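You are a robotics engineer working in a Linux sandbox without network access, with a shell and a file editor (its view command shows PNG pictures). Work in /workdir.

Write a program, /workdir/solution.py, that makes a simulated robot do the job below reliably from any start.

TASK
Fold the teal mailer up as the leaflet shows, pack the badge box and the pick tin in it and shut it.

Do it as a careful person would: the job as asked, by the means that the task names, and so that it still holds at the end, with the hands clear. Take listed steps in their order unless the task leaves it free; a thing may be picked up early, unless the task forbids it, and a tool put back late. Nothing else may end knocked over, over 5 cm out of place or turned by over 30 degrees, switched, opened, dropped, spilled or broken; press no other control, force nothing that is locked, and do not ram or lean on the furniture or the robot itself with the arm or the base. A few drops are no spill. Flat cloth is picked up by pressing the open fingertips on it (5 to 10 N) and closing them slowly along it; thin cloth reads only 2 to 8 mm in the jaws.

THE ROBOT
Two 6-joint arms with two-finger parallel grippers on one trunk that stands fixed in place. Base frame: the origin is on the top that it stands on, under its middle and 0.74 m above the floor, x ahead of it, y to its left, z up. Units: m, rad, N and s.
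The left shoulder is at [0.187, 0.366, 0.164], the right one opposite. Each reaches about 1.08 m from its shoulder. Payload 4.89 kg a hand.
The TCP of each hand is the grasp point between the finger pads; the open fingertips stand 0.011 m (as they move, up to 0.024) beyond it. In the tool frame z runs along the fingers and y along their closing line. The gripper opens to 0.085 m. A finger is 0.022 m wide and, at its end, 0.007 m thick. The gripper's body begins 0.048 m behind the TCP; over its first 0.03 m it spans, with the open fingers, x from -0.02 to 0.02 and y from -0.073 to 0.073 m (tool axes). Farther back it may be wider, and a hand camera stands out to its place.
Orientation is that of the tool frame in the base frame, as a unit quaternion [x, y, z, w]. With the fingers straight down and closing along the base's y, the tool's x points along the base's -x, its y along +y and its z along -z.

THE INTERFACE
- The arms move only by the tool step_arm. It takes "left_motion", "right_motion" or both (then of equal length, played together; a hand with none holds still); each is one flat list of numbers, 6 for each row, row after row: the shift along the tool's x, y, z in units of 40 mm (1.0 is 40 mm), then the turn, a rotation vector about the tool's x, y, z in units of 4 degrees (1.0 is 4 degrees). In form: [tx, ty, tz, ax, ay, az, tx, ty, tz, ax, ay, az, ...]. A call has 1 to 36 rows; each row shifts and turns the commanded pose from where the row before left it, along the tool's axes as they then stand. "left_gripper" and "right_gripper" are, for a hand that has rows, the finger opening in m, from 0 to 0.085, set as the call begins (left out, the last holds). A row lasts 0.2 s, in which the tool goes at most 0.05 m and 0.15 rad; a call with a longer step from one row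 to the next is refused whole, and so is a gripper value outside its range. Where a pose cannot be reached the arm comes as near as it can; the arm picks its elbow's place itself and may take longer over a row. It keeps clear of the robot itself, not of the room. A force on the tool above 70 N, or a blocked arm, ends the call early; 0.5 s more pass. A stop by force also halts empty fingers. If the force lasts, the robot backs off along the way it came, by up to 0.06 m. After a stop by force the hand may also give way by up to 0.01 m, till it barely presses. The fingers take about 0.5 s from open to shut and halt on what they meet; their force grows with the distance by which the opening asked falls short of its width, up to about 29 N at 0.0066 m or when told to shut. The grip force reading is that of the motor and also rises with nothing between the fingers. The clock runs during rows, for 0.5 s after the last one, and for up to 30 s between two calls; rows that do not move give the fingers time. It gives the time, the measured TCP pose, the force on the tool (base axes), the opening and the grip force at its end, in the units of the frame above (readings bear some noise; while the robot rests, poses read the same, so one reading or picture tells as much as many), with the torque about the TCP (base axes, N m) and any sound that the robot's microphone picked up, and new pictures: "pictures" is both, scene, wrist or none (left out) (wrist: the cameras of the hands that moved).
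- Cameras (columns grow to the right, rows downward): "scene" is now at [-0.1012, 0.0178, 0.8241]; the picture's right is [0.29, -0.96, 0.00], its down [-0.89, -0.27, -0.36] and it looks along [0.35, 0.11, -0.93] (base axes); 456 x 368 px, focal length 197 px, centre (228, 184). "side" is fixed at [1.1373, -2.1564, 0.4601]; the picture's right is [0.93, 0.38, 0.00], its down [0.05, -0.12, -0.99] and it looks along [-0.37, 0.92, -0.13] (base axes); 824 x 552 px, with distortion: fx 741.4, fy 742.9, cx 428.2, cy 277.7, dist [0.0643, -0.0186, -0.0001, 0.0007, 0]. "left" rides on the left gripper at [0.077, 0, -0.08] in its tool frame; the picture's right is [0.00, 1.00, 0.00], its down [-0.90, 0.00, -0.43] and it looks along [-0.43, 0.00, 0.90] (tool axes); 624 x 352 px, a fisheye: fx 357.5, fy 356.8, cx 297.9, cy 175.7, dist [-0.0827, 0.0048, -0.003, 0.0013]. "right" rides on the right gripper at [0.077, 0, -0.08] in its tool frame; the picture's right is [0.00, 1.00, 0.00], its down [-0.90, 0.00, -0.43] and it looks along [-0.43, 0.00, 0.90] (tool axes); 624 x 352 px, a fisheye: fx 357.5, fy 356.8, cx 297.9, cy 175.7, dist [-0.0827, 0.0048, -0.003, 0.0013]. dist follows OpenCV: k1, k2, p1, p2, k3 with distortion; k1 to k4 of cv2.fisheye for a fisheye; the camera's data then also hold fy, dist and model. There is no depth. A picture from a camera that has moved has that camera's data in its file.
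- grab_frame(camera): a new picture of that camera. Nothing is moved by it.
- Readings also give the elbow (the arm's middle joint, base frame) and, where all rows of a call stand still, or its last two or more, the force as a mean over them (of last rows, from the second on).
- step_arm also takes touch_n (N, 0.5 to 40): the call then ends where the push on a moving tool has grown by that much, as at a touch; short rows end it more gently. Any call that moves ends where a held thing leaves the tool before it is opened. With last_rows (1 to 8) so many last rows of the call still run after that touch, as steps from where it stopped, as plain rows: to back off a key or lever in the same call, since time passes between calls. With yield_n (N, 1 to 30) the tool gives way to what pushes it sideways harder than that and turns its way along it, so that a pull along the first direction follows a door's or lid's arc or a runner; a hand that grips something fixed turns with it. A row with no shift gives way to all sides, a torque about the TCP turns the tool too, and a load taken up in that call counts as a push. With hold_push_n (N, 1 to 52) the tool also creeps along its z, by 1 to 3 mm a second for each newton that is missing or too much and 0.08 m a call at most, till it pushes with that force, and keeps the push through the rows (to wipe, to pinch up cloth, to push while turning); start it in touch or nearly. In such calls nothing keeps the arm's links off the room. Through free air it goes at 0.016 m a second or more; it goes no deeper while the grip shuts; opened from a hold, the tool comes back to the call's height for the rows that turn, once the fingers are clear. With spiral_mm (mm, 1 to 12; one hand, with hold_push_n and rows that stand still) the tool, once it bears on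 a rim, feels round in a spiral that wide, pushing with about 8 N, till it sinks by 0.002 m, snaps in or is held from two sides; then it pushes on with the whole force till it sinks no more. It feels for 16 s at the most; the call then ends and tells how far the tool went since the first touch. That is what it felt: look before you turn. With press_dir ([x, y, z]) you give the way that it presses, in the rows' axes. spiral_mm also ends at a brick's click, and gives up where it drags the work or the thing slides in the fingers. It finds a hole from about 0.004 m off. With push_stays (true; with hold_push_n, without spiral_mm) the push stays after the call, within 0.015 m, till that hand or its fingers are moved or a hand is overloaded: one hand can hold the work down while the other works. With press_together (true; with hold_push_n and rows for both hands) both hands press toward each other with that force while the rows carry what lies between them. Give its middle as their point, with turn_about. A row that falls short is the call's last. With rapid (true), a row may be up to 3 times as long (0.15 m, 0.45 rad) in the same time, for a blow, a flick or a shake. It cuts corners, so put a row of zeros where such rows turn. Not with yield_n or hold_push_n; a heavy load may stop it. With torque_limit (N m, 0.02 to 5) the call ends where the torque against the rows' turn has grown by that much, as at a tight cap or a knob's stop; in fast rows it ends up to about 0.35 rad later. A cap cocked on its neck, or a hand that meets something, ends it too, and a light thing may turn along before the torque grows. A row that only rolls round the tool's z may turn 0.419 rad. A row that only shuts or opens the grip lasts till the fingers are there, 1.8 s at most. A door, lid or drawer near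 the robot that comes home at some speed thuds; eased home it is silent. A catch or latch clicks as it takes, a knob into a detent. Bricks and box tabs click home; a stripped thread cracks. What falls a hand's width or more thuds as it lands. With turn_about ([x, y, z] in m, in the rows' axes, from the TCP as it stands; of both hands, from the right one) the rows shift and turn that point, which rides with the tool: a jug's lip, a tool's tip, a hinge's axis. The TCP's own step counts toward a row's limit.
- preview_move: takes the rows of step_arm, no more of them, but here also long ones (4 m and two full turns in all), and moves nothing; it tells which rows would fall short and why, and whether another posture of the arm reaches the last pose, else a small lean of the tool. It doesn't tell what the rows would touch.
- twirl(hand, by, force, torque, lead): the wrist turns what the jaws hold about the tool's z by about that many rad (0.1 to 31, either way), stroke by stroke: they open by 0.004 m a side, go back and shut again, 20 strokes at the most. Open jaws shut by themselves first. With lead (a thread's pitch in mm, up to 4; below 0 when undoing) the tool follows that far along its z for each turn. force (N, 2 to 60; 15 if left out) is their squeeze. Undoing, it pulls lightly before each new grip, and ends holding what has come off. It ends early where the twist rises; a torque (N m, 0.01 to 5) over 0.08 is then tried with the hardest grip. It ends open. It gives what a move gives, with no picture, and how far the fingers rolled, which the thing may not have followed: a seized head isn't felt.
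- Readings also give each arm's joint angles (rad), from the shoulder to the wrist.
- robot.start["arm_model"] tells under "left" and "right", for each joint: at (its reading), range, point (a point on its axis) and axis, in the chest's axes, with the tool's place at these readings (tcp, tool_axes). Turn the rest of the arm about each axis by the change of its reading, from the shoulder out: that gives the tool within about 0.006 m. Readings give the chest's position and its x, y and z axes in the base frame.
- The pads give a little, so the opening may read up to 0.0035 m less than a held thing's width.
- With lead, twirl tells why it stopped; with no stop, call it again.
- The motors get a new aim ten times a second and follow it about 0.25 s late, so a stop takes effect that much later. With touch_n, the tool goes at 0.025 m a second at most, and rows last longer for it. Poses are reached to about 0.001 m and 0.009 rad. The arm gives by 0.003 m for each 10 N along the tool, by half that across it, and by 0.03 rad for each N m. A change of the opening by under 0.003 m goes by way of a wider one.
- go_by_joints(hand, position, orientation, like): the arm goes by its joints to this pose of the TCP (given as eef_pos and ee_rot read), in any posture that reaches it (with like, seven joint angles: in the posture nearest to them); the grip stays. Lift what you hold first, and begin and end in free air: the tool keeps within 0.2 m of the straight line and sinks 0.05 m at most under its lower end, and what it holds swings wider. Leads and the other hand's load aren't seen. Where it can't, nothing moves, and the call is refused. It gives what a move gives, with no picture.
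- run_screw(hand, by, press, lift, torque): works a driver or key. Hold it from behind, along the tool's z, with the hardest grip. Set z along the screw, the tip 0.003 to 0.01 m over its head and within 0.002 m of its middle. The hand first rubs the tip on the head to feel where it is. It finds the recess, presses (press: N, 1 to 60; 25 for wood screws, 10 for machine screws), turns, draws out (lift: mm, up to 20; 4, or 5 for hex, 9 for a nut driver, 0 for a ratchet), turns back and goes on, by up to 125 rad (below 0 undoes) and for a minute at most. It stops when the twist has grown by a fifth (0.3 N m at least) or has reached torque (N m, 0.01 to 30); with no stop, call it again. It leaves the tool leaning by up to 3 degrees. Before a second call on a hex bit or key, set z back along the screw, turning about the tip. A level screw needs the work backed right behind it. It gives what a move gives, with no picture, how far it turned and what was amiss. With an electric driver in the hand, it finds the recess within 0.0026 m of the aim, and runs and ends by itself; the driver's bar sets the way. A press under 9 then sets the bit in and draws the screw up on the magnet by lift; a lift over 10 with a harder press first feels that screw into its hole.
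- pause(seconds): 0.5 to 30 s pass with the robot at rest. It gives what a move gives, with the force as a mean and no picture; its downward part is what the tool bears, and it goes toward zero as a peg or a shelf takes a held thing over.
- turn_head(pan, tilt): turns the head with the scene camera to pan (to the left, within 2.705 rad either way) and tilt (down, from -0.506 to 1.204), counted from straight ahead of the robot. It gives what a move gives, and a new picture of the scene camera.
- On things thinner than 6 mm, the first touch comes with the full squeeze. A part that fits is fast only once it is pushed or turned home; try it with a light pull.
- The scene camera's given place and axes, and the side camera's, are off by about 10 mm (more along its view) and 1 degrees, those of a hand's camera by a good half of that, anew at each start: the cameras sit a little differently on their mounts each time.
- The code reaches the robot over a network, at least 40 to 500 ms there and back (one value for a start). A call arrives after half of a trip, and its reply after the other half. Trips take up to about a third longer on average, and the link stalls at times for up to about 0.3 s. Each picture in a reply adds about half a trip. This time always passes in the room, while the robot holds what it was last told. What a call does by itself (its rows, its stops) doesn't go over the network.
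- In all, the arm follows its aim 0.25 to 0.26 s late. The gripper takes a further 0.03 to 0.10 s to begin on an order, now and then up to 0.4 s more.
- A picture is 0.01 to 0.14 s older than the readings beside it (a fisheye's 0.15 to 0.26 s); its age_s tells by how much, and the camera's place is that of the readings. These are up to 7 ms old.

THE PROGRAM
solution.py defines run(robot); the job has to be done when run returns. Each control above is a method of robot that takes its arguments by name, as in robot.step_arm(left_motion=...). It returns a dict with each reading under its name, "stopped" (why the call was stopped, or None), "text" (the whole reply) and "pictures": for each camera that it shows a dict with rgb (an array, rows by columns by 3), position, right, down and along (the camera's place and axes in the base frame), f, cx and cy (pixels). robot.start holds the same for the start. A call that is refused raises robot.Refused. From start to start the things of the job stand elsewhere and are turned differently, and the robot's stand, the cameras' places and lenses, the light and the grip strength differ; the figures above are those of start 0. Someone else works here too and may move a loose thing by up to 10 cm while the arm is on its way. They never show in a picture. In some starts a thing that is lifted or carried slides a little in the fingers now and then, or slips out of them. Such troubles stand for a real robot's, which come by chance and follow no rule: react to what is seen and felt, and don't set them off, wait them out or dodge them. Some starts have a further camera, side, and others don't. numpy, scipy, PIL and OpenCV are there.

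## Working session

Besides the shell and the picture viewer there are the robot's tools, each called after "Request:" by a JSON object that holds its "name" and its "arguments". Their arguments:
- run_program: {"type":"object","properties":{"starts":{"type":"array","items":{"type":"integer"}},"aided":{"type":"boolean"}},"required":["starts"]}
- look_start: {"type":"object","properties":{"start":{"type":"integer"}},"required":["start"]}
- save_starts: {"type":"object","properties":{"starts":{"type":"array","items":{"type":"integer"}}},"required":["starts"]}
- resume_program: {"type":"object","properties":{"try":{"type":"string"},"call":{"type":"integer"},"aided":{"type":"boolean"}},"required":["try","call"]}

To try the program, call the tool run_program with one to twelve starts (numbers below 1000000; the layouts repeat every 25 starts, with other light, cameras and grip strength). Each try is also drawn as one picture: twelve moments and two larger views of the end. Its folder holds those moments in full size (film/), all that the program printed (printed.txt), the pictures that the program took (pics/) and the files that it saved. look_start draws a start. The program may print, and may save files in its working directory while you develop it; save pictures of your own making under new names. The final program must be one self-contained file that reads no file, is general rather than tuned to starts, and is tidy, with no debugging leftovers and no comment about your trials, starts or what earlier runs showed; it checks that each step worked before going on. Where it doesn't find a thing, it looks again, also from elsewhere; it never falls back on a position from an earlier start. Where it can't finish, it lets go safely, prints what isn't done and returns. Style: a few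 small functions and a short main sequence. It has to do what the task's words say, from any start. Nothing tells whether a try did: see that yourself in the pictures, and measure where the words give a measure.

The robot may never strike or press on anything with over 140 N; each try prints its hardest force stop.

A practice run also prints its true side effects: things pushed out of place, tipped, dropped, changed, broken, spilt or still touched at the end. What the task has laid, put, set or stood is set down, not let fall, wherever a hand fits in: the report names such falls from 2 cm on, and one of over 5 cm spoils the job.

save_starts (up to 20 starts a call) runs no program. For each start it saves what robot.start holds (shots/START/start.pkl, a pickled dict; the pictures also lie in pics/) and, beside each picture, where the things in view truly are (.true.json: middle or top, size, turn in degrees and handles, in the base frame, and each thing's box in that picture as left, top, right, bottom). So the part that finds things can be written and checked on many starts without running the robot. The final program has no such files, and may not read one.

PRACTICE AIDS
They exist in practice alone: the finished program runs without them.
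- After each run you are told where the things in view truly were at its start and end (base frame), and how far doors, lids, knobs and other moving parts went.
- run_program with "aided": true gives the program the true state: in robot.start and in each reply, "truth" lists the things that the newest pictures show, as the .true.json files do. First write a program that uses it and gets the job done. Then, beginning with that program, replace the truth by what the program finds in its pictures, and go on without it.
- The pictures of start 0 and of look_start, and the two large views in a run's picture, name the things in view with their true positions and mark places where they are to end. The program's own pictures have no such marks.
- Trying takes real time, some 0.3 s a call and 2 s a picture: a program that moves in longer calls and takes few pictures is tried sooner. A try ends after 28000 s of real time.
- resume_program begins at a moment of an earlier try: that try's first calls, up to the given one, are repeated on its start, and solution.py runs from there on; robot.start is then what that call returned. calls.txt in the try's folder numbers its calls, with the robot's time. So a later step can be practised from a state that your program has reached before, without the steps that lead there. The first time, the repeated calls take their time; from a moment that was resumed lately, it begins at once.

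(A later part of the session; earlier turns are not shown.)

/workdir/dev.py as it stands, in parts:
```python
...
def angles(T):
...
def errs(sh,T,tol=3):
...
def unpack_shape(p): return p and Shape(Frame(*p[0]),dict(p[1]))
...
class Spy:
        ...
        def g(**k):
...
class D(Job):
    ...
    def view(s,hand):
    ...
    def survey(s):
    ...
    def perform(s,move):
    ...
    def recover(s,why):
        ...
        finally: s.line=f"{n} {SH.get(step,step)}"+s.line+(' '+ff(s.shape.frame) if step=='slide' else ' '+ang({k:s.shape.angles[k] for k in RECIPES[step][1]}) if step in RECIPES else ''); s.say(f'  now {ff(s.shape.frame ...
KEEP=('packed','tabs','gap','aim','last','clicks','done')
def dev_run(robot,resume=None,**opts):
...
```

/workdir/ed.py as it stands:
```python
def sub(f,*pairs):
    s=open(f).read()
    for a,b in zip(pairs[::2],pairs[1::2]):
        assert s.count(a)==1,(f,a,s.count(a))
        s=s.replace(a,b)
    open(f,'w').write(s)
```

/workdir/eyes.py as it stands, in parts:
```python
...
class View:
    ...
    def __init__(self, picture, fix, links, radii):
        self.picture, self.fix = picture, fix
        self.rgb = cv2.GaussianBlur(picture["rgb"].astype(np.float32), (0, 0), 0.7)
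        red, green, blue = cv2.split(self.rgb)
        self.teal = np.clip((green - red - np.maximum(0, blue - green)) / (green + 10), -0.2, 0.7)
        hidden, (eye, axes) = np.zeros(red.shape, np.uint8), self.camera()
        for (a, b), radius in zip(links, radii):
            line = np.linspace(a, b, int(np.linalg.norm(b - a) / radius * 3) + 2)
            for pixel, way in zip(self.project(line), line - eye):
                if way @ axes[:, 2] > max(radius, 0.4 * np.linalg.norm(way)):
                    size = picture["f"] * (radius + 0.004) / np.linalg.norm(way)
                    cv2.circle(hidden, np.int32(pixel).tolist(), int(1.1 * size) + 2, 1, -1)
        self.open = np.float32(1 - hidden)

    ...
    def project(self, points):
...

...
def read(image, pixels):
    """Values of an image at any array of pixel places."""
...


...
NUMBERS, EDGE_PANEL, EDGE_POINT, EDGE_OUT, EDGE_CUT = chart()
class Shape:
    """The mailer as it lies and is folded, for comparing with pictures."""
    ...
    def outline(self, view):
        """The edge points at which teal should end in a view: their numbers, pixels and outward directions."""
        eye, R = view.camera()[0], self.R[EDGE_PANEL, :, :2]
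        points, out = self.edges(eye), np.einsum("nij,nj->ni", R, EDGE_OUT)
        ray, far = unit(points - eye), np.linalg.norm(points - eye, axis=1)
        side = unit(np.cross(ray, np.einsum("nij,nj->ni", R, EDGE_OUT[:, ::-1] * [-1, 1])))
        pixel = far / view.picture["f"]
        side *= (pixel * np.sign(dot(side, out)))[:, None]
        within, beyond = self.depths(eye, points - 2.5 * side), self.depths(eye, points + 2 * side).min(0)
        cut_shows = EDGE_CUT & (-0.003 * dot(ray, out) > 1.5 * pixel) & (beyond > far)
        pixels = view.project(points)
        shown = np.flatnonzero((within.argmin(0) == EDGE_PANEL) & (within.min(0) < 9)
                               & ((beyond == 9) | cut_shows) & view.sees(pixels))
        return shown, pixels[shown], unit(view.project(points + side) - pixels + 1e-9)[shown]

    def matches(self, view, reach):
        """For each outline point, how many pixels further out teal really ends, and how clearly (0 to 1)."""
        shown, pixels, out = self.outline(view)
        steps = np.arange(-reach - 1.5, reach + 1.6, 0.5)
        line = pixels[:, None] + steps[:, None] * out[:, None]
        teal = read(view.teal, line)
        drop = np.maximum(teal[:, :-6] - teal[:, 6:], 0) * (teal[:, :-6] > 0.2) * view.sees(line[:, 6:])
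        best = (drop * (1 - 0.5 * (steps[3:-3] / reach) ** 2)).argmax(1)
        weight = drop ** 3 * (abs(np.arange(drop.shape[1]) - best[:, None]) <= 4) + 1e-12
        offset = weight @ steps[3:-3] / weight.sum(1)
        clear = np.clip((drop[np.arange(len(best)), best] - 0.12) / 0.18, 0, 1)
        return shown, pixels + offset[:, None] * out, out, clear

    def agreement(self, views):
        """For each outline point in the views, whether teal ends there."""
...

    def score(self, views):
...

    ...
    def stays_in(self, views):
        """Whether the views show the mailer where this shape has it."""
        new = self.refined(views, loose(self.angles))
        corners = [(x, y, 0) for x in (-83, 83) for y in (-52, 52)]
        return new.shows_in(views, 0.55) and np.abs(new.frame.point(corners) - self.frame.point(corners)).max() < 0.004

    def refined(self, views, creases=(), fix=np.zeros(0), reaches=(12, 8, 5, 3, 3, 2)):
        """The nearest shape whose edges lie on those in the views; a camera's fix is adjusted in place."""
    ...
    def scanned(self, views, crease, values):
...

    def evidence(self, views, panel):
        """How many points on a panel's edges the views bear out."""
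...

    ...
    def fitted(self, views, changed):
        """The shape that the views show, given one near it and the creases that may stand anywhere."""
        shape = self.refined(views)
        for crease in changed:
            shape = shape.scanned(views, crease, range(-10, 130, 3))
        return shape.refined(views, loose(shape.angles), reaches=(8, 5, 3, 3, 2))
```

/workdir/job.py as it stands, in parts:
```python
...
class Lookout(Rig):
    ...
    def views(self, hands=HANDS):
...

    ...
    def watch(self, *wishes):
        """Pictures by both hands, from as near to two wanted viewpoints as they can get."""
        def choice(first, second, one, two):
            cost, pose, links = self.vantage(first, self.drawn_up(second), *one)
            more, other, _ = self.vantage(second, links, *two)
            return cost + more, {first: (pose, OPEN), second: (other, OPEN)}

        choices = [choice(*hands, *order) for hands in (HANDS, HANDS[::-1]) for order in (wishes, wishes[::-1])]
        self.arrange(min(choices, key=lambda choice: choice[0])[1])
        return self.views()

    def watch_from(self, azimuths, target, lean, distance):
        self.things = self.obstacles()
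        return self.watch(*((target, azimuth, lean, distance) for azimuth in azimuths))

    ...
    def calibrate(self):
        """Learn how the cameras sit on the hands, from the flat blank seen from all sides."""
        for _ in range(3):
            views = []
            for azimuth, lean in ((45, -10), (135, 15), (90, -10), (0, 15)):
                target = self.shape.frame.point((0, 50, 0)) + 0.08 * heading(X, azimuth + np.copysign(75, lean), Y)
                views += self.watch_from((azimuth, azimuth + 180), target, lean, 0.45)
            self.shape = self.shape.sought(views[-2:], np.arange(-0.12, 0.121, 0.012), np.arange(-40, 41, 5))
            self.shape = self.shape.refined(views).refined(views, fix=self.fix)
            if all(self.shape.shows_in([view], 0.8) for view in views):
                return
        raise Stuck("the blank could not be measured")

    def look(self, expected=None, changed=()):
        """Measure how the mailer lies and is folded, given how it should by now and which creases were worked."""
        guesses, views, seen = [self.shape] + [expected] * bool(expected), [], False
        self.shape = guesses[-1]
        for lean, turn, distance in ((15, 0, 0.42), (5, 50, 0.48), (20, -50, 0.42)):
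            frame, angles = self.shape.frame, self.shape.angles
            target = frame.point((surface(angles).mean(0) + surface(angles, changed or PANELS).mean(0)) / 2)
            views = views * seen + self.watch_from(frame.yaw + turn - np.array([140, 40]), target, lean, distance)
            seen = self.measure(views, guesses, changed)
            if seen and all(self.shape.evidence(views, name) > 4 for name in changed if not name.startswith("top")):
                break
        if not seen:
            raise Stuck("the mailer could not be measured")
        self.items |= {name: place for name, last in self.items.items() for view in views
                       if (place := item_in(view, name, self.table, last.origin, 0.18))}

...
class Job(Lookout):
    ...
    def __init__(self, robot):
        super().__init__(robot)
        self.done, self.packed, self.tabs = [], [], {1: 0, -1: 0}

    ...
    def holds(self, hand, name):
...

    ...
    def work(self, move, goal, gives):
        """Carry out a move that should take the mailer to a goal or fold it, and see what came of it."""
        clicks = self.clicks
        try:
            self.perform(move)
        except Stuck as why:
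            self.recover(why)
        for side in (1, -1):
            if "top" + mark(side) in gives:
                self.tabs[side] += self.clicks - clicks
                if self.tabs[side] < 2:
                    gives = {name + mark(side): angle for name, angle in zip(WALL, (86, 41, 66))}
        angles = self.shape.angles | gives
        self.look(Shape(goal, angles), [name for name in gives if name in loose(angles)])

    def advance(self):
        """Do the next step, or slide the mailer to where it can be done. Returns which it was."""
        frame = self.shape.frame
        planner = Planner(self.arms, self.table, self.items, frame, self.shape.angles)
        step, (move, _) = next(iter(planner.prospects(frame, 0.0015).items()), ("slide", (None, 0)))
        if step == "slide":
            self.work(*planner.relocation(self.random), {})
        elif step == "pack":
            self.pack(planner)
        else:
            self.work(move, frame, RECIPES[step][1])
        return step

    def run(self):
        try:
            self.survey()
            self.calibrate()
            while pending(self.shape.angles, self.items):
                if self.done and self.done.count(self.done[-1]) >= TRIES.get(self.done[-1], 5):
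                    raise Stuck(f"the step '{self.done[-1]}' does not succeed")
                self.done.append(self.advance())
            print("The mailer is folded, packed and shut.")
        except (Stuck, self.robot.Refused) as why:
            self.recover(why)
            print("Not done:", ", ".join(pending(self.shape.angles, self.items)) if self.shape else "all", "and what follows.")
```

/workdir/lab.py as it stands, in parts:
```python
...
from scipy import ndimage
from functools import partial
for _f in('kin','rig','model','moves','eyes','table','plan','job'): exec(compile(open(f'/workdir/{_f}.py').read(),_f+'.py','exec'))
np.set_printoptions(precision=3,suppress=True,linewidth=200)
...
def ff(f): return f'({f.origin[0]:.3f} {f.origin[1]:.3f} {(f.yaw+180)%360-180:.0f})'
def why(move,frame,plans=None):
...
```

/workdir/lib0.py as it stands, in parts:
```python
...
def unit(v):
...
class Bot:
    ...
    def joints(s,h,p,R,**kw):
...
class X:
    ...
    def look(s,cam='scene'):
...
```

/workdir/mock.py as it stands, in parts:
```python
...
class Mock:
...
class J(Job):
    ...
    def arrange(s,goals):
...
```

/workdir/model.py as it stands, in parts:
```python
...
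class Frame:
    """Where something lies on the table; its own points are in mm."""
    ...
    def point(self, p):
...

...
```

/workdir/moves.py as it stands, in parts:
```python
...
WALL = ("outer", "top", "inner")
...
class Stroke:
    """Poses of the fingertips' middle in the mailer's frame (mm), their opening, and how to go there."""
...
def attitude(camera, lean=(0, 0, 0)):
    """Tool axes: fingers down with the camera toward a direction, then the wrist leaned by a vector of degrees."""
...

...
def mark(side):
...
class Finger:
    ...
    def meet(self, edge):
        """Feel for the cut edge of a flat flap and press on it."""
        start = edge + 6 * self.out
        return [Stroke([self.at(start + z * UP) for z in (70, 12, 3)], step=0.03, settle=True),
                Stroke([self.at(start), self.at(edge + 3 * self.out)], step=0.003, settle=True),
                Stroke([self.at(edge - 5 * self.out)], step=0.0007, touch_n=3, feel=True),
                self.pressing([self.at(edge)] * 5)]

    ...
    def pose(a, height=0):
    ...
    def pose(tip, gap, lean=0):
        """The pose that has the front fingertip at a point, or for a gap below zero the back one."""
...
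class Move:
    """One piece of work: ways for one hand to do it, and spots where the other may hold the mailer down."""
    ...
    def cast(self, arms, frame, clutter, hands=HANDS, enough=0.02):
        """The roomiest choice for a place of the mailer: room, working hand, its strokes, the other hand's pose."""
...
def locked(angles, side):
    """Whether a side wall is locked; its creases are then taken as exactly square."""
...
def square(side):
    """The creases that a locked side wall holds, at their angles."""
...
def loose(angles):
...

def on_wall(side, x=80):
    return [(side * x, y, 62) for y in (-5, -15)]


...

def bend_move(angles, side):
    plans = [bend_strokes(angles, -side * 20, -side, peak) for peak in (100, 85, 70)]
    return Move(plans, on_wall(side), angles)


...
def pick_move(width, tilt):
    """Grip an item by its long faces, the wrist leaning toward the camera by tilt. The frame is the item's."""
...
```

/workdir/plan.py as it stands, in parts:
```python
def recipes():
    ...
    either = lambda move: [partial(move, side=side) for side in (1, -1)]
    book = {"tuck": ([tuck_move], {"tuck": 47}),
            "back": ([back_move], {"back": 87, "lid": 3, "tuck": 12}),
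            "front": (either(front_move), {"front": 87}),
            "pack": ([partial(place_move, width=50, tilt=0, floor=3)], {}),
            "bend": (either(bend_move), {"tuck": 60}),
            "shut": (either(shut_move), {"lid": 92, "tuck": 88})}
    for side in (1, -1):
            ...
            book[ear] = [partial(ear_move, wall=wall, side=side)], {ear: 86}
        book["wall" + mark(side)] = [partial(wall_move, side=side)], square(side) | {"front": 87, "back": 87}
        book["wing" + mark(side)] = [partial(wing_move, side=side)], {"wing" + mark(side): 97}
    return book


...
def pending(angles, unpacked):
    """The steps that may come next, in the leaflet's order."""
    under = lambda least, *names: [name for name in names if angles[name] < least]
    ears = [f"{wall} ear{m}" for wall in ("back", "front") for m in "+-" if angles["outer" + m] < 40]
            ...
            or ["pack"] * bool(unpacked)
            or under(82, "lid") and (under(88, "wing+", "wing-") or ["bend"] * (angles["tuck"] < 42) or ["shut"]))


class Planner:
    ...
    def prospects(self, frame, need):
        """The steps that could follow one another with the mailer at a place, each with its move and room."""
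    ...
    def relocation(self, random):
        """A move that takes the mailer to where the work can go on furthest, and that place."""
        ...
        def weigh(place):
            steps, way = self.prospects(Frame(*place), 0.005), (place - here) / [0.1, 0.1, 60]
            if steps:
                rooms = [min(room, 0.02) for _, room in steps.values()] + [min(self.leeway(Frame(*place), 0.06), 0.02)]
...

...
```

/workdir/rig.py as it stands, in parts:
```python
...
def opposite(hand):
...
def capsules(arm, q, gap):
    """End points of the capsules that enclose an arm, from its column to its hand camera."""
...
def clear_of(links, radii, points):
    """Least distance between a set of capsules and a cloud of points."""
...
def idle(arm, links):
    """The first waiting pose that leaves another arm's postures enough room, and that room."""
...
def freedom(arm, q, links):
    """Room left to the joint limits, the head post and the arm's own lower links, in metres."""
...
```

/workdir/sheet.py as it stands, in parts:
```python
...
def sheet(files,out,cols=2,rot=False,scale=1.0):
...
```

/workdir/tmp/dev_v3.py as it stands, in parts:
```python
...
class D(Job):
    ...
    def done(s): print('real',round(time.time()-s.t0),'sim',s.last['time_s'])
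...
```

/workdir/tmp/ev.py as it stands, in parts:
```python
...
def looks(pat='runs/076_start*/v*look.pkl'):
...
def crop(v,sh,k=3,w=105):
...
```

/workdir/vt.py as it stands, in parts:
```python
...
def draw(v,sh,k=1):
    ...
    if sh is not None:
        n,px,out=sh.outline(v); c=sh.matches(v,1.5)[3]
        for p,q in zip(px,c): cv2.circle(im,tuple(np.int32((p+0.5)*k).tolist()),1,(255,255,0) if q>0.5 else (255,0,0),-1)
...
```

```bash
cd /workdir; export OMP_NUM_THREADS=1 OPENBLAS_NUM_THREADS=1; cat tmp/mock1.txt; ps aux | grep mock | head -3
python - <<'E'
from ed import sub
sub('eyes.py',
'''        """The edge points at which teal should end in a view: their numbers, pixels and outward directions."""''',
'''        """The edge points at which teal should end in a view: their numbers, pixels and outward directions,
        and for a bare cut edge in front of more card, how many pixels further out teal should be back."""''',
'''        cut_shows = EDGE_CUT & (-0.003 * dot(ray, out) > 1.5 * pixel) & (beyond > far)
        pixels = view.project(points)
''','''        cut, pixels = -0.003 * dot(ray, out) / pixel, view.project(points)
        cut_shows = EDGE_CUT & (cut > 1.5) & (beyond > far)
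''',
'''        return shown, pixels[shown], unit(view.project(points + side) - pixels + 1e-9)[shown]''',
'''        resumes = np.where(beyond < 9, cut + 2.5, -1.5)
        return shown, pixels[shown], unit(view.project(points + side) - pixels + 1e-9)[shown], resumes[shown]''',
'''        shown, pixels, out = self.outline(view)''','''        shown, pixels, out, resumes = self.outline(view)''',
'''        best = (drop *''','''        drop *= read(view.teal, line[:, 3:-3] + (resumes[:, None] * out)[:, None]) > 0.2
        best = (drop *''',
'new = self.refined(views, loose(self.angles))','new = self.refined(views, unsure(self.angles))',
'''        shape = self.refined(views)
        for crease in changed:
            shape = shape.scanned(views, crease, range(-10, 130, 3))
        return shape.refined(views, loose(shape.angles), reaches=(8, 5, 3, 3, 2))''',
'''        shape, fits = self, []
        walls = [name for name in ("front", "back") if name in unsure(self.angles) and name not in changed]
        for shape in (self, self.refined(views)):
            for crease in (*walls, *changed):
                most = 184 - shape.angles["back"] if crease == "lid" else 130
                shape = shape.scanned(views, crease, np.arange(-12, most, 3.0))
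            fits.append(shape.refined(views, unsure(shape.angles, changed), reaches=(8, 5, 3, 3, 2)))
        return max(fits, key=lambda new: new.score(views))''')
sub('moves.py','''def on_wall(''','''def unsure(angles, changed=()):
    """The creases whose angles have to be measured: those that have been folded and that nothing holds."""
    held = ["front"] * (locked(angles, 1) and locked(angles, -1))
    return [name for name in loose(angles) if name not in held and (name in (*changed, "tuck") or angles[name] > 15)]


def on_wall(''')
sub('vt.py','n,px,out=sh.outline(v)','n,px,out,_=sh.outline(v)')
E
cat > tmp/e3.py <<'E'
exec(open('tmp/ev.py').read())
def clean(sh,T):
    A=dict(sh.angles)
    for k in A:
        if k not in unsure(A) and k in loose(A): A[k]={'lid':1,'front':85*(A[k]>50)}.get(k,-11 if 'ear' in k and A[k.split()[0]]>50 else 0)
    return Shape(sh.frame,A)
for d in looks():
    V=d['V']; T=d['T']; G=[clean(unpack_shape(g),T) for g in d['guesses']]; ch=[c for c in d['changed'] if G[-1].angles[c]>20 and not(c in('front','back') and len(d['changed'])==2)]; t=time.process_time()
    r=max((g.fitted(V,ch) for g in G),key=lambda s:s.score(V))
    print(d['tag'],ch,'true %.0f fit %.0f %.0f%%'%(T.score(V),r.score(V),100*r.agreement(V).mean()),errs(r,d['truth'],2.5),'%.1fs'%(time.process_time()-t))
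E
python tmp/e3.py
```

```text
4 OK slides 1 robot 664 cpu 21 | (0.301 0.001 112) r4 tuck, r27 back, r28 front, r22 eB-, l41 eF+, r27 eF-, l116 SLIDE(0.364 0.029 77), l29 eB+, l16 wall+, r31 wall-, badge:l pack, pick :l pack, l70 wing+, r70 wing-, r49 bend, r26 shut,
agent     1918  0.0  0.0   4320  2660 ?        S    12:41   0:00 grep mock
19:0072 [] true 190 fit 191 99% err(-0.3 -0.3 -0.2) 0.2s
19:0103 ['tuck'] true 175 fit 177 99% err(0.1 -0.1 -0.0) 0.8s
19:0134 ['back'] true 182 fit 179 96% err(-0.4 -0.2 -0.2) 0.9s
19:0139 ['back'] true 178 fit 177 95% err(0.5 0.3 -0.3) 0.9s
19:0144 ['back'] true 170 fit 169 93% err(0.0 -0.4 -0.2) 0.9s
19:0171 ['front'] true 214 fit 211 96% err(0.6 0.0 -0.0) 1.6s
19:0181 ['front'] true 203 fit 202 95% err(0.3 -0.1 -0.2) 1.5s
19:0191 ['front'] true 206 fit 201 95% err(0.1 -0.0 -0.2) 1.5s
4:0085 ['tuck'] true 162 fit 167 99% err(-1.0 -0.2 0.4) 0.8s
4:0115 ['back'] true 176 fit 179 96% err(-1.0 -0.3 0.1) 0.8s
4:0120 ['back'] true 176 fit 174 94% err(-0.8 -0.8 -0.0) 0.8s
4:0125 ['back'] true 145 fit 156 90% err(-0.3 -0.2 -0.0) 0.8s
4:0160 ['front'] true 179 fit 216 96% err(-1.2 1.7 0.2) 1.5s
4:0180 ['back ear-'] true 156 fit 173 94% err(-0.9 -0.1 0.5) tuck13/10 2.1s
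4:0200 ['front ear+'] true 131 fit 171 92% err(-1.8 -0.6 0.6) 2.1s
4:0220 ['front ear-'] true 97 fit 136 82% err(-1.0 0.2 0.1) tuck13/10 2.2s
4:0236 [] true 176 fit 200 95% err(-1.1 -0.4 0.4) 1.5s
4:0257 ['back ear+'] true 82 fit 127 81% err(-1.6 -0.8 0.2) eF+79/75 F81/84 2.2s
4:0308 [] true 123 fit 143 89% err(-1.1 -1.5 0.0) F79/83 eB-77/80 1.6s
4:0313 [] true 149 fit 149 89% err(0.4 0.3 0.6) 1.5s
4:0362 [] true 124 fit 148 89% err(-1.0 0.4 0.2) 1.2s
4:0367 [] true 92 fit 93 77% err(-2.0 -0.3 0.2) tuck13/10 1.2s
4:0372 [] true 129 fit 114 85% err(0.6 0.5 0.6) 1.3s
4:0409 [] true 114 fit 127 83% err(-0.9 0.1 0.1) 0.5s
4:0434 [] true 122 fit 128 83% err(-0.8 0.3 0.4) 0.5s
4:0457 ['wing+'] true 130 fit 142 90% err(-1.3 1.3 0.2) 1.6s
4:0480 ['wing+'] true 63 fit 100 79% err(-1.0 4.8 0.5) 1.6s
4:0499 ['wing-'] true 110 fit 113 84% err(-1.1 0.2 0.6) 1.7s
4:0519 ['wing-'] true 37 fit 84 74% err(-0.9 6.7 0.5) tuck9/12 1.8s
4:0543 ['tuck'] true 81 fit 81 72% err(-0.9 7.8 0.1) tuck48/53 B92/88 1.7s
4:0548 ['tuck'] true 64 fit 87 79% err(-1.4 0.1 -0.1) 1.5s
4:0553 ['tuck'] true 62 fit 63 72% err(0.5 1.0 0.6) tuck110/53 1.5s
4:0578 ['lid', 'tuck'] true 38 fit 76 77% err(-0.8 0.8 0.2) lid89/93 2.0s
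4:0583 ['lid', 'tuck'] true 89 fit 84 86% err(-1.6 1.0 0.2) tuck83/86 1.9s
4:0588 ['lid', 'tuck'] true 101 fit 100 92% err(0.2 1.5 0.9) 2.0s
9:0072 [] true 163 fit 170 97% err(0.1 0.5 -0.1) 0.2s
9:0101 ['tuck'] true 156 fit 162 99% err(0.1 0.1 -0.1) 0.8s
9:0128 ['back'] true 156 fit 161 96% err(0.3 0.3 -0.1) 0.9s
9:0134 ['back'] true 145 fit 160 93% err(0.8 0.9 -0.1) 0.9s
9:0139 ['back'] true 124 fit 135 91% err(0.0 0.7 0.0) tuck14/12 0.9s
9:0170 ['front'] true 170 fit 188 95% err(0.7 2.5 -0.2) 1.5s
9:0190 ['back ear-'] true 149 fit 179 94% err(0.8 2.0 -0.0) 2.1s
9:0211 ['back ear-'] true 143 fit 178 94% err(0.8 2.1 -0.1) 2.2s
9:0230 ['back ear-'] true 153 fit 181 95% err(0.9 1.9 0.1) 2.2s
9:0250 ['back ear-'] true 157 fit 177 94% err(1.0 1.9 -0.1) 2.1s
9:0270 ['back ear-'] true 149 fit 181 95% err(1.0 2.1 -0.0) 2.1s
```

```bash
cd /workdir; export OMP_NUM_THREADS=1 OPENBLAS_NUM_THREADS=1; cat > tmp/e2.py <<'E'
exec(open('tmp/ev.py').read())
ims=[]
for n in('4/v0519','9/v0170'):
  for d in looks(f'runs/076_start{n}*look.pkl'):
    print(ang(d['T'].angles))
    ims+=[crop(v,d['T'],3,120) for v in d['V']]
sheet(ims)
E
python tmp/e2.py
```

```text
F=85 B=88 tuck=12 w+=97 w-=98 L+ L-
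F=88 B=86 tuck=12 eF+=-11 eB+=-11 i+=4 eF-=-11 eB-=-11 t-=3 i-=3
```

View /workdir/tmp/s.png

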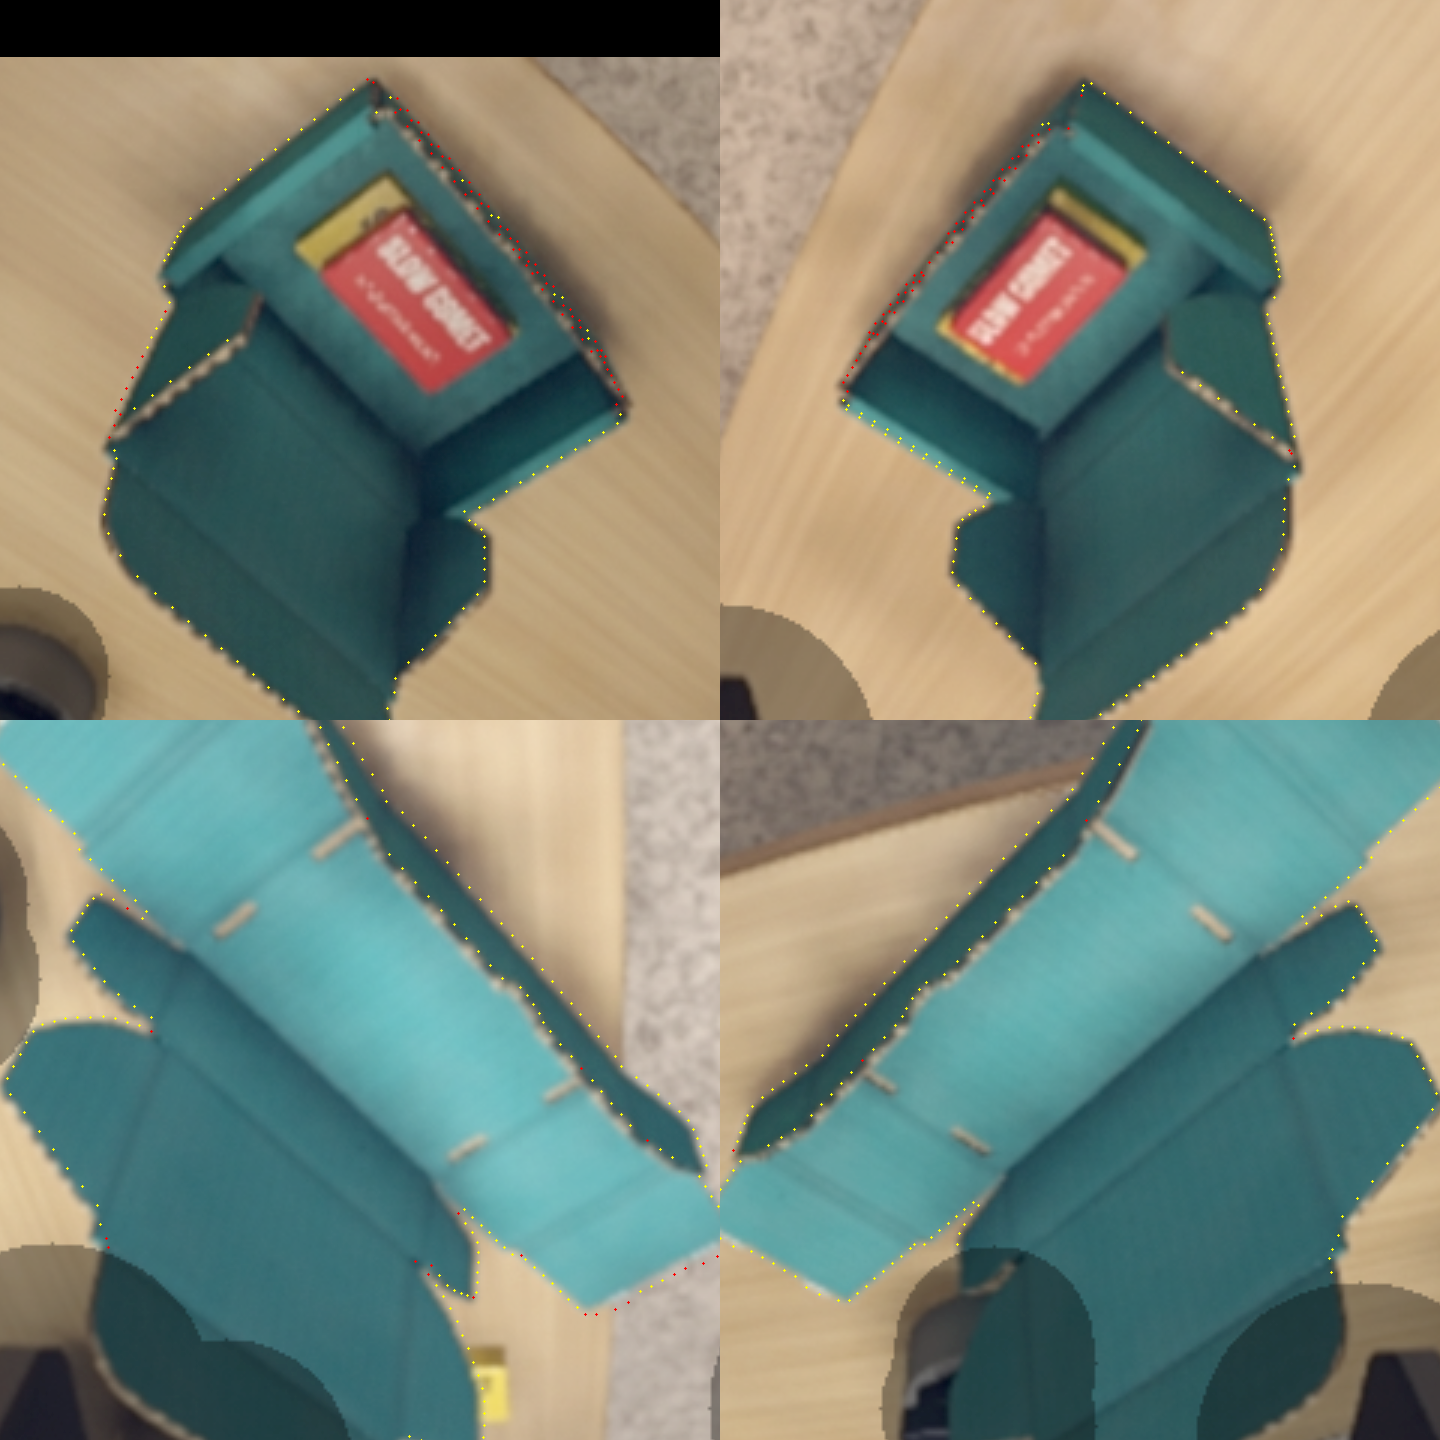

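```bash
cd /workdir; export OMP_NUM_THREADS=1 OPENBLAS_NUM_THREADS=1; python - <<'E'
from ed import sub
sub('eyes.py','''        self.teal = np.clip(''','''        self.greener = green - red
        self.teal = np.clip(''',
'teal = read(view.teal, line)','teal, greener = read(view.teal, line), read(view.greener, line)',
'''        weight = drop ** 3 * (abs(np.arange(drop.shape[1]) - best[:, None]) <= 4) + 1e-12
        offset = weight @ steps[3:-3] / weight.sum(1)''',
'''        weight = np.maximum(greener[:, :-6] - greener[:, 6:], 1e-3) ** 3 * (abs(np.arange(drop.shape[1]) - best[:, None]) <= 4)
        offset = weight @ steps[3:-3] / weight.sum(1)''',
'''        shown = np.flatnonzero((within.argmin(0) == EDGE_PANEL) & (within.min(0) < 9)
''','''        broad = abs(dot(ray, self.R[EDGE_PANEL, :, 2])) > 0.15
        shown = np.flatnonzero((within.argmin(0) == EDGE_PANEL) & (within.min(0) < 9) & broad
''')
E
python tmp/e3.py | cut -c1-110; cat tmp/mock1.txt
```

```text
19:0072 [] true 190 fit 191 99% err(-0.3 -0.3 -0.2) 0.3s
19:0103 ['tuck'] true 175 fit 178 99% err(0.2 -0.0 0.0) 0.9s
19:0134 ['back'] true 182 fit 178 96% err(-0.0 -0.3 -0.2) 0.9s
19:0139 ['back'] true 179 fit 177 95% err(-0.0 0.1 -0.2) 0.9s
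19:0144 ['back'] true 157 fit 164 95% err(-0.1 -0.4 -0.2) tuck14/12 0.9s
19:0171 ['front'] true 214 fit 212 96% err(0.5 0.1 -0.1) 1.7s
19:0181 ['front'] true 203 fit 203 96% err(0.3 0.0 -0.2) 1.6s
19:0191 ['front'] true 206 fit 203 96% err(0.4 0.0 -0.2) 1.6s
4:0085 ['tuck'] true 162 fit 167 99% err(-1.1 -0.4 0.3) 0.8s
4:0115 ['back'] true 176 fit 182 97% err(-1.2 -0.5 -0.0) 0.9s
4:0120 ['back'] true 173 fit 173 95% err(-1.1 -1.3 0.1) 0.9s
4:0125 ['back'] true 148 fit 151 92% err(-0.6 -0.5 0.0) 0.9s
4:0160 ['front'] true 179 fit 217 96% err(-1.5 0.9 0.4) 1.6s
4:0180 ['back ear-'] true 155 fit 171 94% err(-0.8 -0.0 0.4) eB-77/80 2.2s
4:0200 ['front ear+'] true 134 fit 175 96% err(-2.0 -0.4 0.5) 2.2s
4:0220 ['front ear-'] true 119 fit 156 94% err(-1.1 0.0 -0.0) tuck13/10 eF-84/87 F82/78 eB-77/80 2.1s
4:0236 [] true 137 fit 186 96% err(-1.4 -1.1 0.4) eF+84/86 F80/88 1.5s
4:0257 ['back ear+'] true 120 fit 124 81% err(-1.6 -0.7 0.2) eF-84/87 eF+79/75 F79/84 eB+79/82 2.2s
4:0308 [] true 106 fit 138 90% err(-1.3 -0.7 0.3) F128/83 1.7s
4:0313 [] true 116 fit 125 93% err(-0.5 -0.8 0.4) 1.7s
4:0362 [] true 124 fit 118 92% err(-1.4 0.5 0.4) 1.3s
4:0367 [] true 99 fit 114 92% err(-1.9 -1.2 0.2) 1.3s
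4:0372 [] true 121 fit 119 95% err(-0.1 -0.5 0.5) 1.2s
4:0409 [] true 105 fit 118 91% err(-1.3 0.8 0.4) 0.4s
4:0434 [] true 108 fit 120 91% err(-1.2 0.5 0.4) 0.4s
4:0457 ['wing+'] true 134 fit 149 93% err(-1.4 0.6 0.4) 1.4s
4:0480 ['wing+'] true 72 fit 112 93% err(-1.6 4.0 0.4) tuck8/12 1.4s
4:0499 ['wing-'] true 108 fit 108 84% err(-1.1 -1.2 0.3) 1.5s
4:0519 ['wing-'] true 63 fit 75 81% err(-0.2 5.6 0.3) tuck7/12 w-95/98 1.5s
4:0543 ['tuck'] true 81 fit 109 87% err(-1.1 5.5 0.1) tuck49/53 B91/88 1.4s
4:0548 ['tuck'] true 64 fit 93 87% err(-1.9 -1.3 0.2) w+94/97 1.4s
4:0553 ['tuck'] true 81 fit 82 80% err(-0.3 0.1 -0.2) 1.4s
4:0578 ['lid', 'tuck'] true 40 fit 65 78% err(-1.1 0.2 0.3) lid80/93 1.8s
4:0583 ['lid', 'tuck'] true 89 fit 93 90% err(-2.1 -0.2 0.3) tuck82/86 1.7s
4:0588 ['lid', 'tuck'] true 101 fit 105 93% err(-0.8 0.6 0.2) lid96/93 1.8s
9:0072 [] true 163 fit 170 97% err(-0.0 0.5 -0.1) 0.2s
9:0101 ['tuck'] true 156 fit 162 99% err(-0.0 0.1 -0.1) 0.8s
9:0128 ['back'] true 156 fit 162 97% err(0.2 0.3 -0.1) 0.8s
9:0134 ['back'] true 140 fit 148 91% err(0.9 0.7 -0.1) 0.8s
9:0139 ['back'] true 118 fit 133 92% err(0.3 0.7 -0.0) tuck15/12 0.8s
9:0170 ['front'] true 170 fit 186 96% err(0.2 1.7 0.0) 1.4s
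9:0190 ['back ear-'] true 112 fit 149 96% err(0.2 0.8 0.1) F81/88 2.0s
9:0211 ['back ear-'] true 103 fit 138 96% err(0.1 1.4 0.0) 2.0s
9:0230 ['back ear-'] true 112 fit 149 96% err(0.2 0.8 0.1) F81/88 2.0s
9:0250 ['back ear-'] true 116 fit 137 95% err(0.2 1.2 0.1) 2.1s
9:0270 ['back ear-'] true 107 fit 149 96% err(0.2 0.8 0.1) F81/88 2.1s
4 OK slides 1 robot 664 cpu 21 | (0.301 0.001 112) r4 tuck, r27 back, r28 front, r22 eB-, l41 eF+, r27 eF-, l116 SLIDE(0.364 0.029 77), l29 eB+, l16 wall+, r31 wall-, badge:l pack, pick :l pack, l70 wing+, r70 wing-, r49 bend, r26 shut,
9 FAIL no hand can bring the pick tin to the box pending ['pack'] slides 6 robot 673 cpu 156 | (0.165 -0.057 65) l29 SLIDE(0.188 -0.075 123), r33 tuck, r15 back, r15 front, l25 SLIDE(0.175 -0.126 177)<13s>, r28 eB-, r20 eF-, l31 @perform [STUCK the arms did not get to their places] SLIDE(0.180 -0.004 -108)<114s>, r21 eF+, l4 SLIDE(0.184 0.051 -55), r22 eB+, l28 SLIDE(0.195 0.094 61), l16 wall+, l46 SLIDE(0.193 0.067 101), r25 wall-, badge:l pack,
19 FAIL no hand can bring the pick tin to the box pending ['pack'] slides 3 robot 600 cpu 82 | (0.465 -0.003 73) r65 SLIDE(0.529 0.018 40)<41s>, r27 tuck, l45 back, r4 front, r21 eB-, r16 eF-, l32 SLIDE(0.498 0.044 -21)<14s>, r30 eB+, r37 eF+, r16 wall+, l40 SLIDE(0.482 0.005 37)<13s>, r17 wall-, [route 7s] badge:l pack,
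0 OK slides 3 robot 844 cpu 36 | (0.263 0.006 72) l44 SLIDE(0.235 0.040 55), l32 tuck, l17 back, r37 front, l32 eB+, l18 eF+, r31 eF-, l78 SLIDE(0.225 0.066 116), r16 eB-, r16 wall-, l73 SLIDE(0.233 0.053 80), l25 wall+, badge:l(0.160 -0.180 161) pack, badge:l pack, pick :r(0.040 0.250 29) pack, pick :r pack, l36 wing+, r35 wing-, r49 bend, r26 shut,
```

```bash
cd /workdir; export OMP_NUM_THREADS=1 OPENBLAS_NUM_THREADS=1; python - <<'E'
from ed import sub
sub('eyes.py','''        broad = abs(dot(ray, self.R[EDGE_PANEL, :, 2])) > 0.15
''','',' & broad\n','\n','''        shape, fits = self, []
        walls = [name for name in ("front", "back") if name in unsure(self.angles) and name not in changed]
''','''        walls, fits = [name for name in ("front", "back") if name in unsure(self.angles) and name not in changed], []
''')
sub('moves.py','''        start = edge + 6 * self.out
        return [Stroke([self.at(start + z * UP) for z in (70, 12, 3)], step=0.03, settle=True),
                Stroke([self.at(start), self.at(edge + 3 * self.out)], step=0.003, settle=True),
                Stroke([self.at(edge - 5 * self.out)], step=0.0007, touch_n=3, feel=True),''',
'''        pose = lambda out, z: (self.at(edge + out * self.out)[0] + z * UP, self.upright)
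        return [Stroke([pose(6, z) for z in (70, 12, 3)], step=0.03, settle=True),
                Stroke([pose(6, 0.6)], step=0.003, settle=True),
                Stroke([pose(5.5, -0.7), pose(4.5, -0.7)], step=0.003),
                Stroke([pose(-5, -0.7)], step=0.0007, touch_n=3, feel=True),''',
'''def bend_move(''','''def press_move(angles):
    """Press a lid down whose tuck is already in the box."""
    top = lambda z, camera: ((0, -25, z), attitude(camera))
    return Move([[Stroke([top(150, camera), top(105, camera)], step=0.03),
                  Stroke([top(50, camera)], touch_n=12, feel=None, dwell=10),
                  Stroke([top(120, camera)], step=0.015)] for camera in (X, -X, Y, -Y)])


def bend_move(''')
sub('plan.py','''    book = {"tuck": ([tuck_move], {"tuck": 47}),
            "back": ([back_move], {"back": 87, "lid": 3, "tuck": 12}),
            "front": (either(front_move), {"front": 87}),''','''    book = {"tuck": ([tuck_move], {"tuck": 42}),
            "back": ([back_move], {"back": 87, "lid": 1, "tuck": 12, "back ear+": -11, "back ear-": -11}),
            "front": (either(front_move), {"front": 87, "front ear+": -11, "front ear-": -11}),''',
'''            "shut": (either(shut_move), {"lid": 92, "tuck": 88})}''','''            "shut": (either(shut_move), {"lid": 92, "tuck": 87}),
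            "press": ([press_move], {"lid": 92, "tuck": 87})}''',
'square(side) | {"front": 87, "back": 87}','square(side) | {"front": 85, "back": 85}',
'''    under = lambda least, *names''','''    over = angles["back"] + angles["lid"]
    under = lambda least, *names''',
'''            or under(82, "lid") and (under(88, "wing+", "wing-") or ["bend"] * (angles["tuck"] < 42) or ["shut"]))''',
'''            or over < 155 and (under(88, "wing+", "wing-") or ["bend"] * (angles["tuck"] < 42) or ["shut"])
            or ["press"] * (over < 176))''',
'''            steps, way = self.prospects(Frame(*place), 0.005), (place - here) / [0.1, 0.1, 60]
            if steps:''','''            steps, way = self.prospects(Frame(*place), 0.005), (place - here) / [0.1, 0.1, 60]
            if steps and np.linalg.norm(way) > 0.2:''')
sub('job.py','''        self.arrange(min(choices, key=lambda choice: choice[0])[1])
        return self.views()''','''        for _, goals in sorted(choices, key=lambda choice: choice[0]):
            with suppress(Stuck):
                self.arrange(goals)
                break
        return self.views()''',
'''for azimuth, lean in ((45, -10), (135, 15), (90, -10), (0, 15)):''','''for azimuth, lean, distance in ((45, -10, 0.45), (135, 15, 0.33), (90, -10, 0.33), (0, 15, 0.45)):''',
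'target, lean, 0.45)','target, lean, distance)',
'((15, 0, 0.42), (5, 50, 0.48), (20, -50, 0.42))','((26, 0, 0.45), (12, 50, 0.48), (26, -50, 0.42))',
'np.array([140, 40])','np.array([133, 47])',
'''all(self.shape.evidence(views, name) > 4 for name in changed if not name.startswith("top")):''','''all(self.shape.evidence(views, name) > 4 for name in changed[:1] if name != "back"):''',
'''self.done, self.packed, self.tabs = [], [], {1: 0, -1: 0}''','''self.done, self.packed, self.tabs, self.setbacks = [], [], {1: 0, -1: 0}, 0''',
'''            self.perform(move)
        except Stuck as why:
            self.recover(why)
''','''            self.perform(move)
            self.setbacks = 0
        except Stuck as why:
            self.recover(why)
            self.setbacks += 1
''',
'''                self.tabs[side] += self.clicks - clicks
''','''                looked_square = sum(self.shape.angles[name + mark(side)] for name in WALL) > 255
                self.tabs[side] += self.clicks - clicks + (looked_square and not self.setbacks)
''',
'''[name for name in gives if name in loose(angles)])''','''[name for name in gives if name in loose(angles) and gives[name] > 15])''',
'''        if step == "slide":
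            self.work(*planner.relocation(self.random), {})''','''        if step == "slide" or self.setbacks % 3 == 2:
            step = "slide"
            self.work(*planner.relocation(self.random), {})''',
'TRIES.get(self.done[-1], 5)','TRIES.get(self.done[-1], 6)')
sub('lab.py','from functools import partial','from functools import partial\nfrom contextlib import suppress')
sub('dev.py',"'clicks','done')","'clicks','done','setbacks')")
E
cat > tmp/m1.py <<'E'
import sys; sys.argv=sys.argv[:1]
exec(open('mock.py').read())
for n,at in ((9,(0.193,0.067,101)),(19,(0.482,0.005,37))):
    j=J(Mock(n)); j.n=n; j.survey(); print(n,{k:ff(f) for k,f in j.items.items()},[np.degrees(a.range[0]).round() for a in j.arms.values()])
    for tilt in (0,20,-20,35,-35,50,-50):
        m=pick_move(46,tilt); print(tilt,[round(1000*m.cast(j.arms,j.items['pick tin'],j.table.tall,[h])[0]) for h in HANDS])
    why(pick_move(46,0),j.items['pick tin']); why(pick_move(46,35),j.items['pick tin'])
E
python tmp/m1.py; cat tmp/mock1.txt | tail -n +5
```

```text
9 {'badge box': '(0.203 -0.327 0)', 'pick tin': '(0.180 0.351 78)'} [array([-170.,  170.]), array([-170.,  170.])]
0 [0, 0]
20 [0, 0]
-20 [0, 0]
35 [0, 1]
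-35 [0, 0]
50 [0, 0]
-50 [2, 0]
left 0 nan 0 lim [125.  -4.   0. 131.  80.  28.] jump 13.0 post 17 own -70 low 51@2 card 1000
left 1 nan 0 lim [125.  -4.   0. 131.  80. 142.] jump 13.0 post 17 own -70 low 51@2 card 1000
right 0 nan 0 lim [ 99.  63.  61. 156.  80.   2.] jump 10.0 post 9 own 283 low 72@2 card 1000
right 1 nan 0 lim [ 99.  63.  61. 156.  80. 168.] jump 10.0 post 9 own 283 low 72@2 card 1000
left 0 nan 0 lim [ 91.  34.  -1. 120.  79.  -4.] jump 17.0 post -39 own -78 low 27@2 card 1000
left 1 nan 0 lim [137.  56.   0. 139.  47.  60.] jump 33.0 post 159 own -1 low 27@2 card 1000<string>:19: RuntimeWarning: All-NaN slice encountered
Traceback (most recent call last):
  File "/workdir/tmp/m1.py", line 7, in <module>
    why(pick_move(46,0),j.items['pick tin']); why(pick_move(46,35),j.items['pick tin'])
                                              ~~~^^^^^^^^^^^^^^^^^^^^^^^^^^^^^^^^^^^^^^
  File "<string>", line 19, in why
ValueError: All-NaN slice encountered
```

```bash
cd /workdir; export OMP_NUM_THREADS=1 OPENBLAS_NUM_THREADS=1; cat > tmp/m1.py <<'E'
import sys; sys.argv=sys.argv[:1]
exec(open('mock.py').read())
def room(j,h,place,R,gap):
    st=Stroke([(z*UP,R) for z in (9,50,105)],gap); p,R=st.tcp(); A=j.arms[h]; q=A.joints(place.point(p*1000),place.R@R); L=capsules(A,q,gap/1000)
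    r=np.minimum(freedom(A,q,L),clear_of(L[:,2:],LINK_RADII[2:],j.table.tall)); r=np.minimum(r,(L[...,2].min(-1)-LINK_RADII)[:,BULKY].min(-1)).min()
    return min(r,idle(j.arms[opposite(h)],L)[0]) if r>-0.5 else -1
for n in range(25):
    j=J(Mock(n)); j.n=n; j.survey()
    for k,f in j.items.items():
        def best(tilts,gap,cams=(X,-X),sides=(0,)): return max((round(1000*room(j,h,f,attitude(c,t*c+s*np.cross(UP,c)),gap)),h[0],t,s) for h in HANDS for c in cams for t in tilts for s in sides)
        T=(0,20,-20,35,-35,50,-50); w=ITEMS[k][1]
        if best((0,),80)[0]<10: print(n,k[:5],ff(f),'d %.0f'%(1000*min(np.hypot(*(f.origin-a.base)[:2]) for a in j.arms.values())),best((0,),80),best(T,80),'gap',best(T,w+20),'side',best(T,w+20,sides=(12,-12)),'ends',best(T,85,(Y,-Y)))
E
python tmp/m1.py; cat tmp/mock1.txt | tail -n +5 | cut -c1-330
```

```text
0 badge (0.111 -0.276 151) d 153 (-15, 'l', 0, 0) (3, 'l', 35, 0) gap (6, 'l', 35, 0) side (21, 'r', -50, 12) ends (49, 'l', 20, 0)
0 pick  (0.192 0.385 -56) d 136 (-22, 'r', 0, 0) (19, 'r', -50, 0) gap (24, 'r', -50, 0) side (25, 'r', -50, -12) ends (7, 'r', 20, 0)
1 pick  (0.208 0.393 -4) d 150 (-1, 'r', 0, 0) (35, 'r', -50, 0) gap (38, 'r', -50, 0) side (45, 'r', 20, -12) ends (3, 'r', -50, 0)
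2 badge (0.228 -0.350 106) d 182 (9, 'l', 0, 0) (27, 'l', 35, 0) gap (29, 'l', 35, 0) side (40, 'l', 20, -12) ends (54, 'l', 20, 0)
3 pick  (0.210 0.399 -170) d 151 (-3, 'r', 0, 0) (24, 'r', 20, 0) gap (28, 'l', -50, 0) side (42, 'r', 20, -12) ends (12, 'l', -50, 0)
6 pick  (0.204 0.389 -61) d 147 (-13, 'r', 0, 0) (24, 'l', -50, 0) gap (30, 'l', -50, 0) side (29, 'r', -50, -12) ends (12, 'r', 20, 0)
7 pick  (0.171 0.342 -4) d 136 (-11, 'r', 0, 0) (25, 'r', -50, 0) gap (27, 'r', -50, 0) side (28, 'r', -50, 12) ends (3, 'r', 35, 0)
9 pick  (0.180 0.351 78) d 139 (-26, 'r', 0, 0) (2, 'l', -50, 0) gap (8, 'l', -50, 0) side (13, 'l', -50, -12) ends (27, 'r', -50, 0)
10 pick  (0.086 0.295 -57) d 128 (-13, 'r', 0, 0) (25, 'r', -50, 0) gap (29, 'r', -50, 0) side (26, 'r', -50, -12) ends (-10, 'l', 50, 0)
11 pick  (0.253 -0.602 -99) d 265 (9, 'r', 0, 0) (53, 'r', -35, 0) gap (57, 'r', -35, 0) side (68, 'r', -20, -12) ends (55, 'r', 20, 0)
12 badge (0.133 -0.303 33) d 138 (-3, 'l', 0, 0) (32, 'l', -50, 0) gap (35, 'l', -50, 0) side (35, 'l', -50, -12) ends (2, 'r', -50, 0)
12 pick  (0.177 0.366 -170) d 129 (-25, 'r', 0, 0) (16, 'r', -50, 0) gap (22, 'r', -50, 0) side (24, 'r', -50, 12) ends (0, 'r', -50, 0)
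13 pick  (0.158 0.272 39) d 177 (8, 'r', 0, 0) (14, 'r', 20, 0) gap (17, 'r', 20, 0) side (32, 'r', 20, 12) ends (56, 'r', 20, 0)
15 badge (0.196 -0.377 11) d 143 (-9, 'l', 0, 0) (35, 'l', -50, 0) gap (37, 'l', -50, 0) side (35, 'r', -50, -12) ends (-1, 'l', -50, 0)
16 pick  (0.263 0.460 27) d 207 (-15, 'r', 0, 0) (53, 'l', -35, 0) gap (57, 'l', -35, 0) side (55, 'l', -35, 12) ends (52, 'r', -35, 0)
17 badge (0.200 -0.362 32) d 152 (-3, 'l', 0, 0) (41, 'l', 20, 0) gap (42, 'l', 20, 0) side (42, 'l', 20, 12) ends (-8, 'l', 20, 0)
17 pick  (0.116 0.282 -173) d 149 (-17, 'r', 0, 0) (11, 'r', -50, 0) gap (18, 'r', -50, 0) side (22, 'r', -50, 12) ends (45, 'r', 20, 0)
18 pick  (0.258 -0.559 63) d 242 (-12, 'r', 0, 0) (27, 'r', 35, 0) gap (31, 'r', -35, 0) side (51, 'r', -35, -12) ends (52, 'r', -35, 0)
19 pick  (0.616 0.456 -43) d 557 (-18, 'l', 0, 0) (-18, 'l', 0, 0) gap (-17, 'l', 0, 0) side (-10, 'l', 0, 12) ends (25, 'r', 35, 0)
23 pick  (0.203 0.373 104) d 150 (-13, 'r', 0, 0) (21, 'r', -50, 0) gap (29, 'l', -50, 0) side (29, 'r', -50, -12) ends (27, 'r', 20, 0)
1 OK slides 2 robot 780 cpu 43 | (0.214 0.048 105) r60 SLIDE(0.251 0.062 60)<24s>, l31 tuck, l23 back, r37 front, l31 eB+, l17 eF+, r41 eF-, l94 SLIDE(0.274 0.134 72), r5 eB-, l16 wall+, r20 wall-, badge:l pack, pick :r(0.050 0.230 32) pack, pick :r pack, l13 wing+, r32 wing-, r36 bend, r21 shut,
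2 OK slides 1 robot 673 cpu 26 | (0.337 0.056 78) l20 tuck, l46 back, r37 front, l18 eB+, l25 eF+, r41 eF-, l116 SLIDE(0.335 0.065 96)<15s>, r13 eB-, l16 wall+, r33 wall-, badge:l pack, pick :r pack, l59 wing+, r70 wing-, r49 bend, r26 shut,
```

```bash
cd /workdir; export OMP_NUM_THREADS=1 OPENBLAS_NUM_THREADS=1; cat > tmp/m2.py <<'E'
import sys; sys.argv=sys.argv[:1]
exec(open('mock.py').read())
j=J(Mock(19)); j.n=19; j.survey(); f=j.items['pick tin']; print(ff(j.table.leaflet),[np.degrees(a.range[0]).round() for a in j.arms.values()], j.arms['left'].offset)
for h in HANDS:
  for c in (X,-X):
    for t in (0,35,-35,50,-50):
        st=Stroke([(z*UP,attitude(c,t*c)) for z in (9,105)],66); p,R=st.tcp(); A=j.arms[h]; q=A.joints(f.point(p*1000),f.R@R); L=capsules(A,q,0.066)
        if np.isfinite(q).all(): print(h,c[0],t,np.degrees(q[0]).round(),(1000*freedom(A,q,L)).round(),[round(1000*clear_of(L[:,i:i+1],LINK_RADII[i:i+1],j.table.tall).min()) for i in (1,2,3,4)])
E
python tmp/m2.py; ls shots/19 shots/19/pics
```

```text
(0.210 0.255 67) [array([-15., 170.]), array([-170.,  170.])] 0.133966423492552
left 1.0 0 [-18.  24. 113. 137.  90. 119.] [-16. -16.] [-12, -17, 1000, 131]
left 1.0 35 [ -6.  37.  91. 103. 116. 137.] [24. 24.] [10, -27, 1000, 176]
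left 1.0 -35 [-34.  23. 129. 162.  56. 106.] [-73. -73.] [-32, -30, 1000, 90]
left 1.0 50 [ -3.  45.  81.  86. 123. 147.] [35. 35.] [16, -40, 1000, 178]
left 1.0 -50 [-40.  29. 133. 170.  40. 101.] [-95. -95.] [-42, -39, 1000, 95]
left -1.0 0 [-18.  24. 113. 137.  90. -61.] [-16. -16.] [-12, -17, 1000, 131]
left -1.0 35 [-34.  23. 129. 162.  56. -74.] [-73. -73.] [-32, -30, 1000, 90]
left -1.0 -35 [ -6.  37.  91. 103. 116. -43.] [24. 24.] [10, -27, 1000, 176]
left -1.0 50 [-40.  29. 133. 170.  40. -79.] [-95. -95.] [-42, -39, 1000, 95]
left -1.0 -50 [ -3.  45.  81.  86. 123. -33.] [35. 35.] [16, -40, 1000, 178]
shots/19:
pics
start.pkl

shots/19/pics:
000_left.json
000_left.png
000_left.true.json
000_right.json
000_right.png
000_right.true.json
000_scene.json
000_scene.png
000_scene.true.json
000_side.json
000_side.png
000_side.true.json
```

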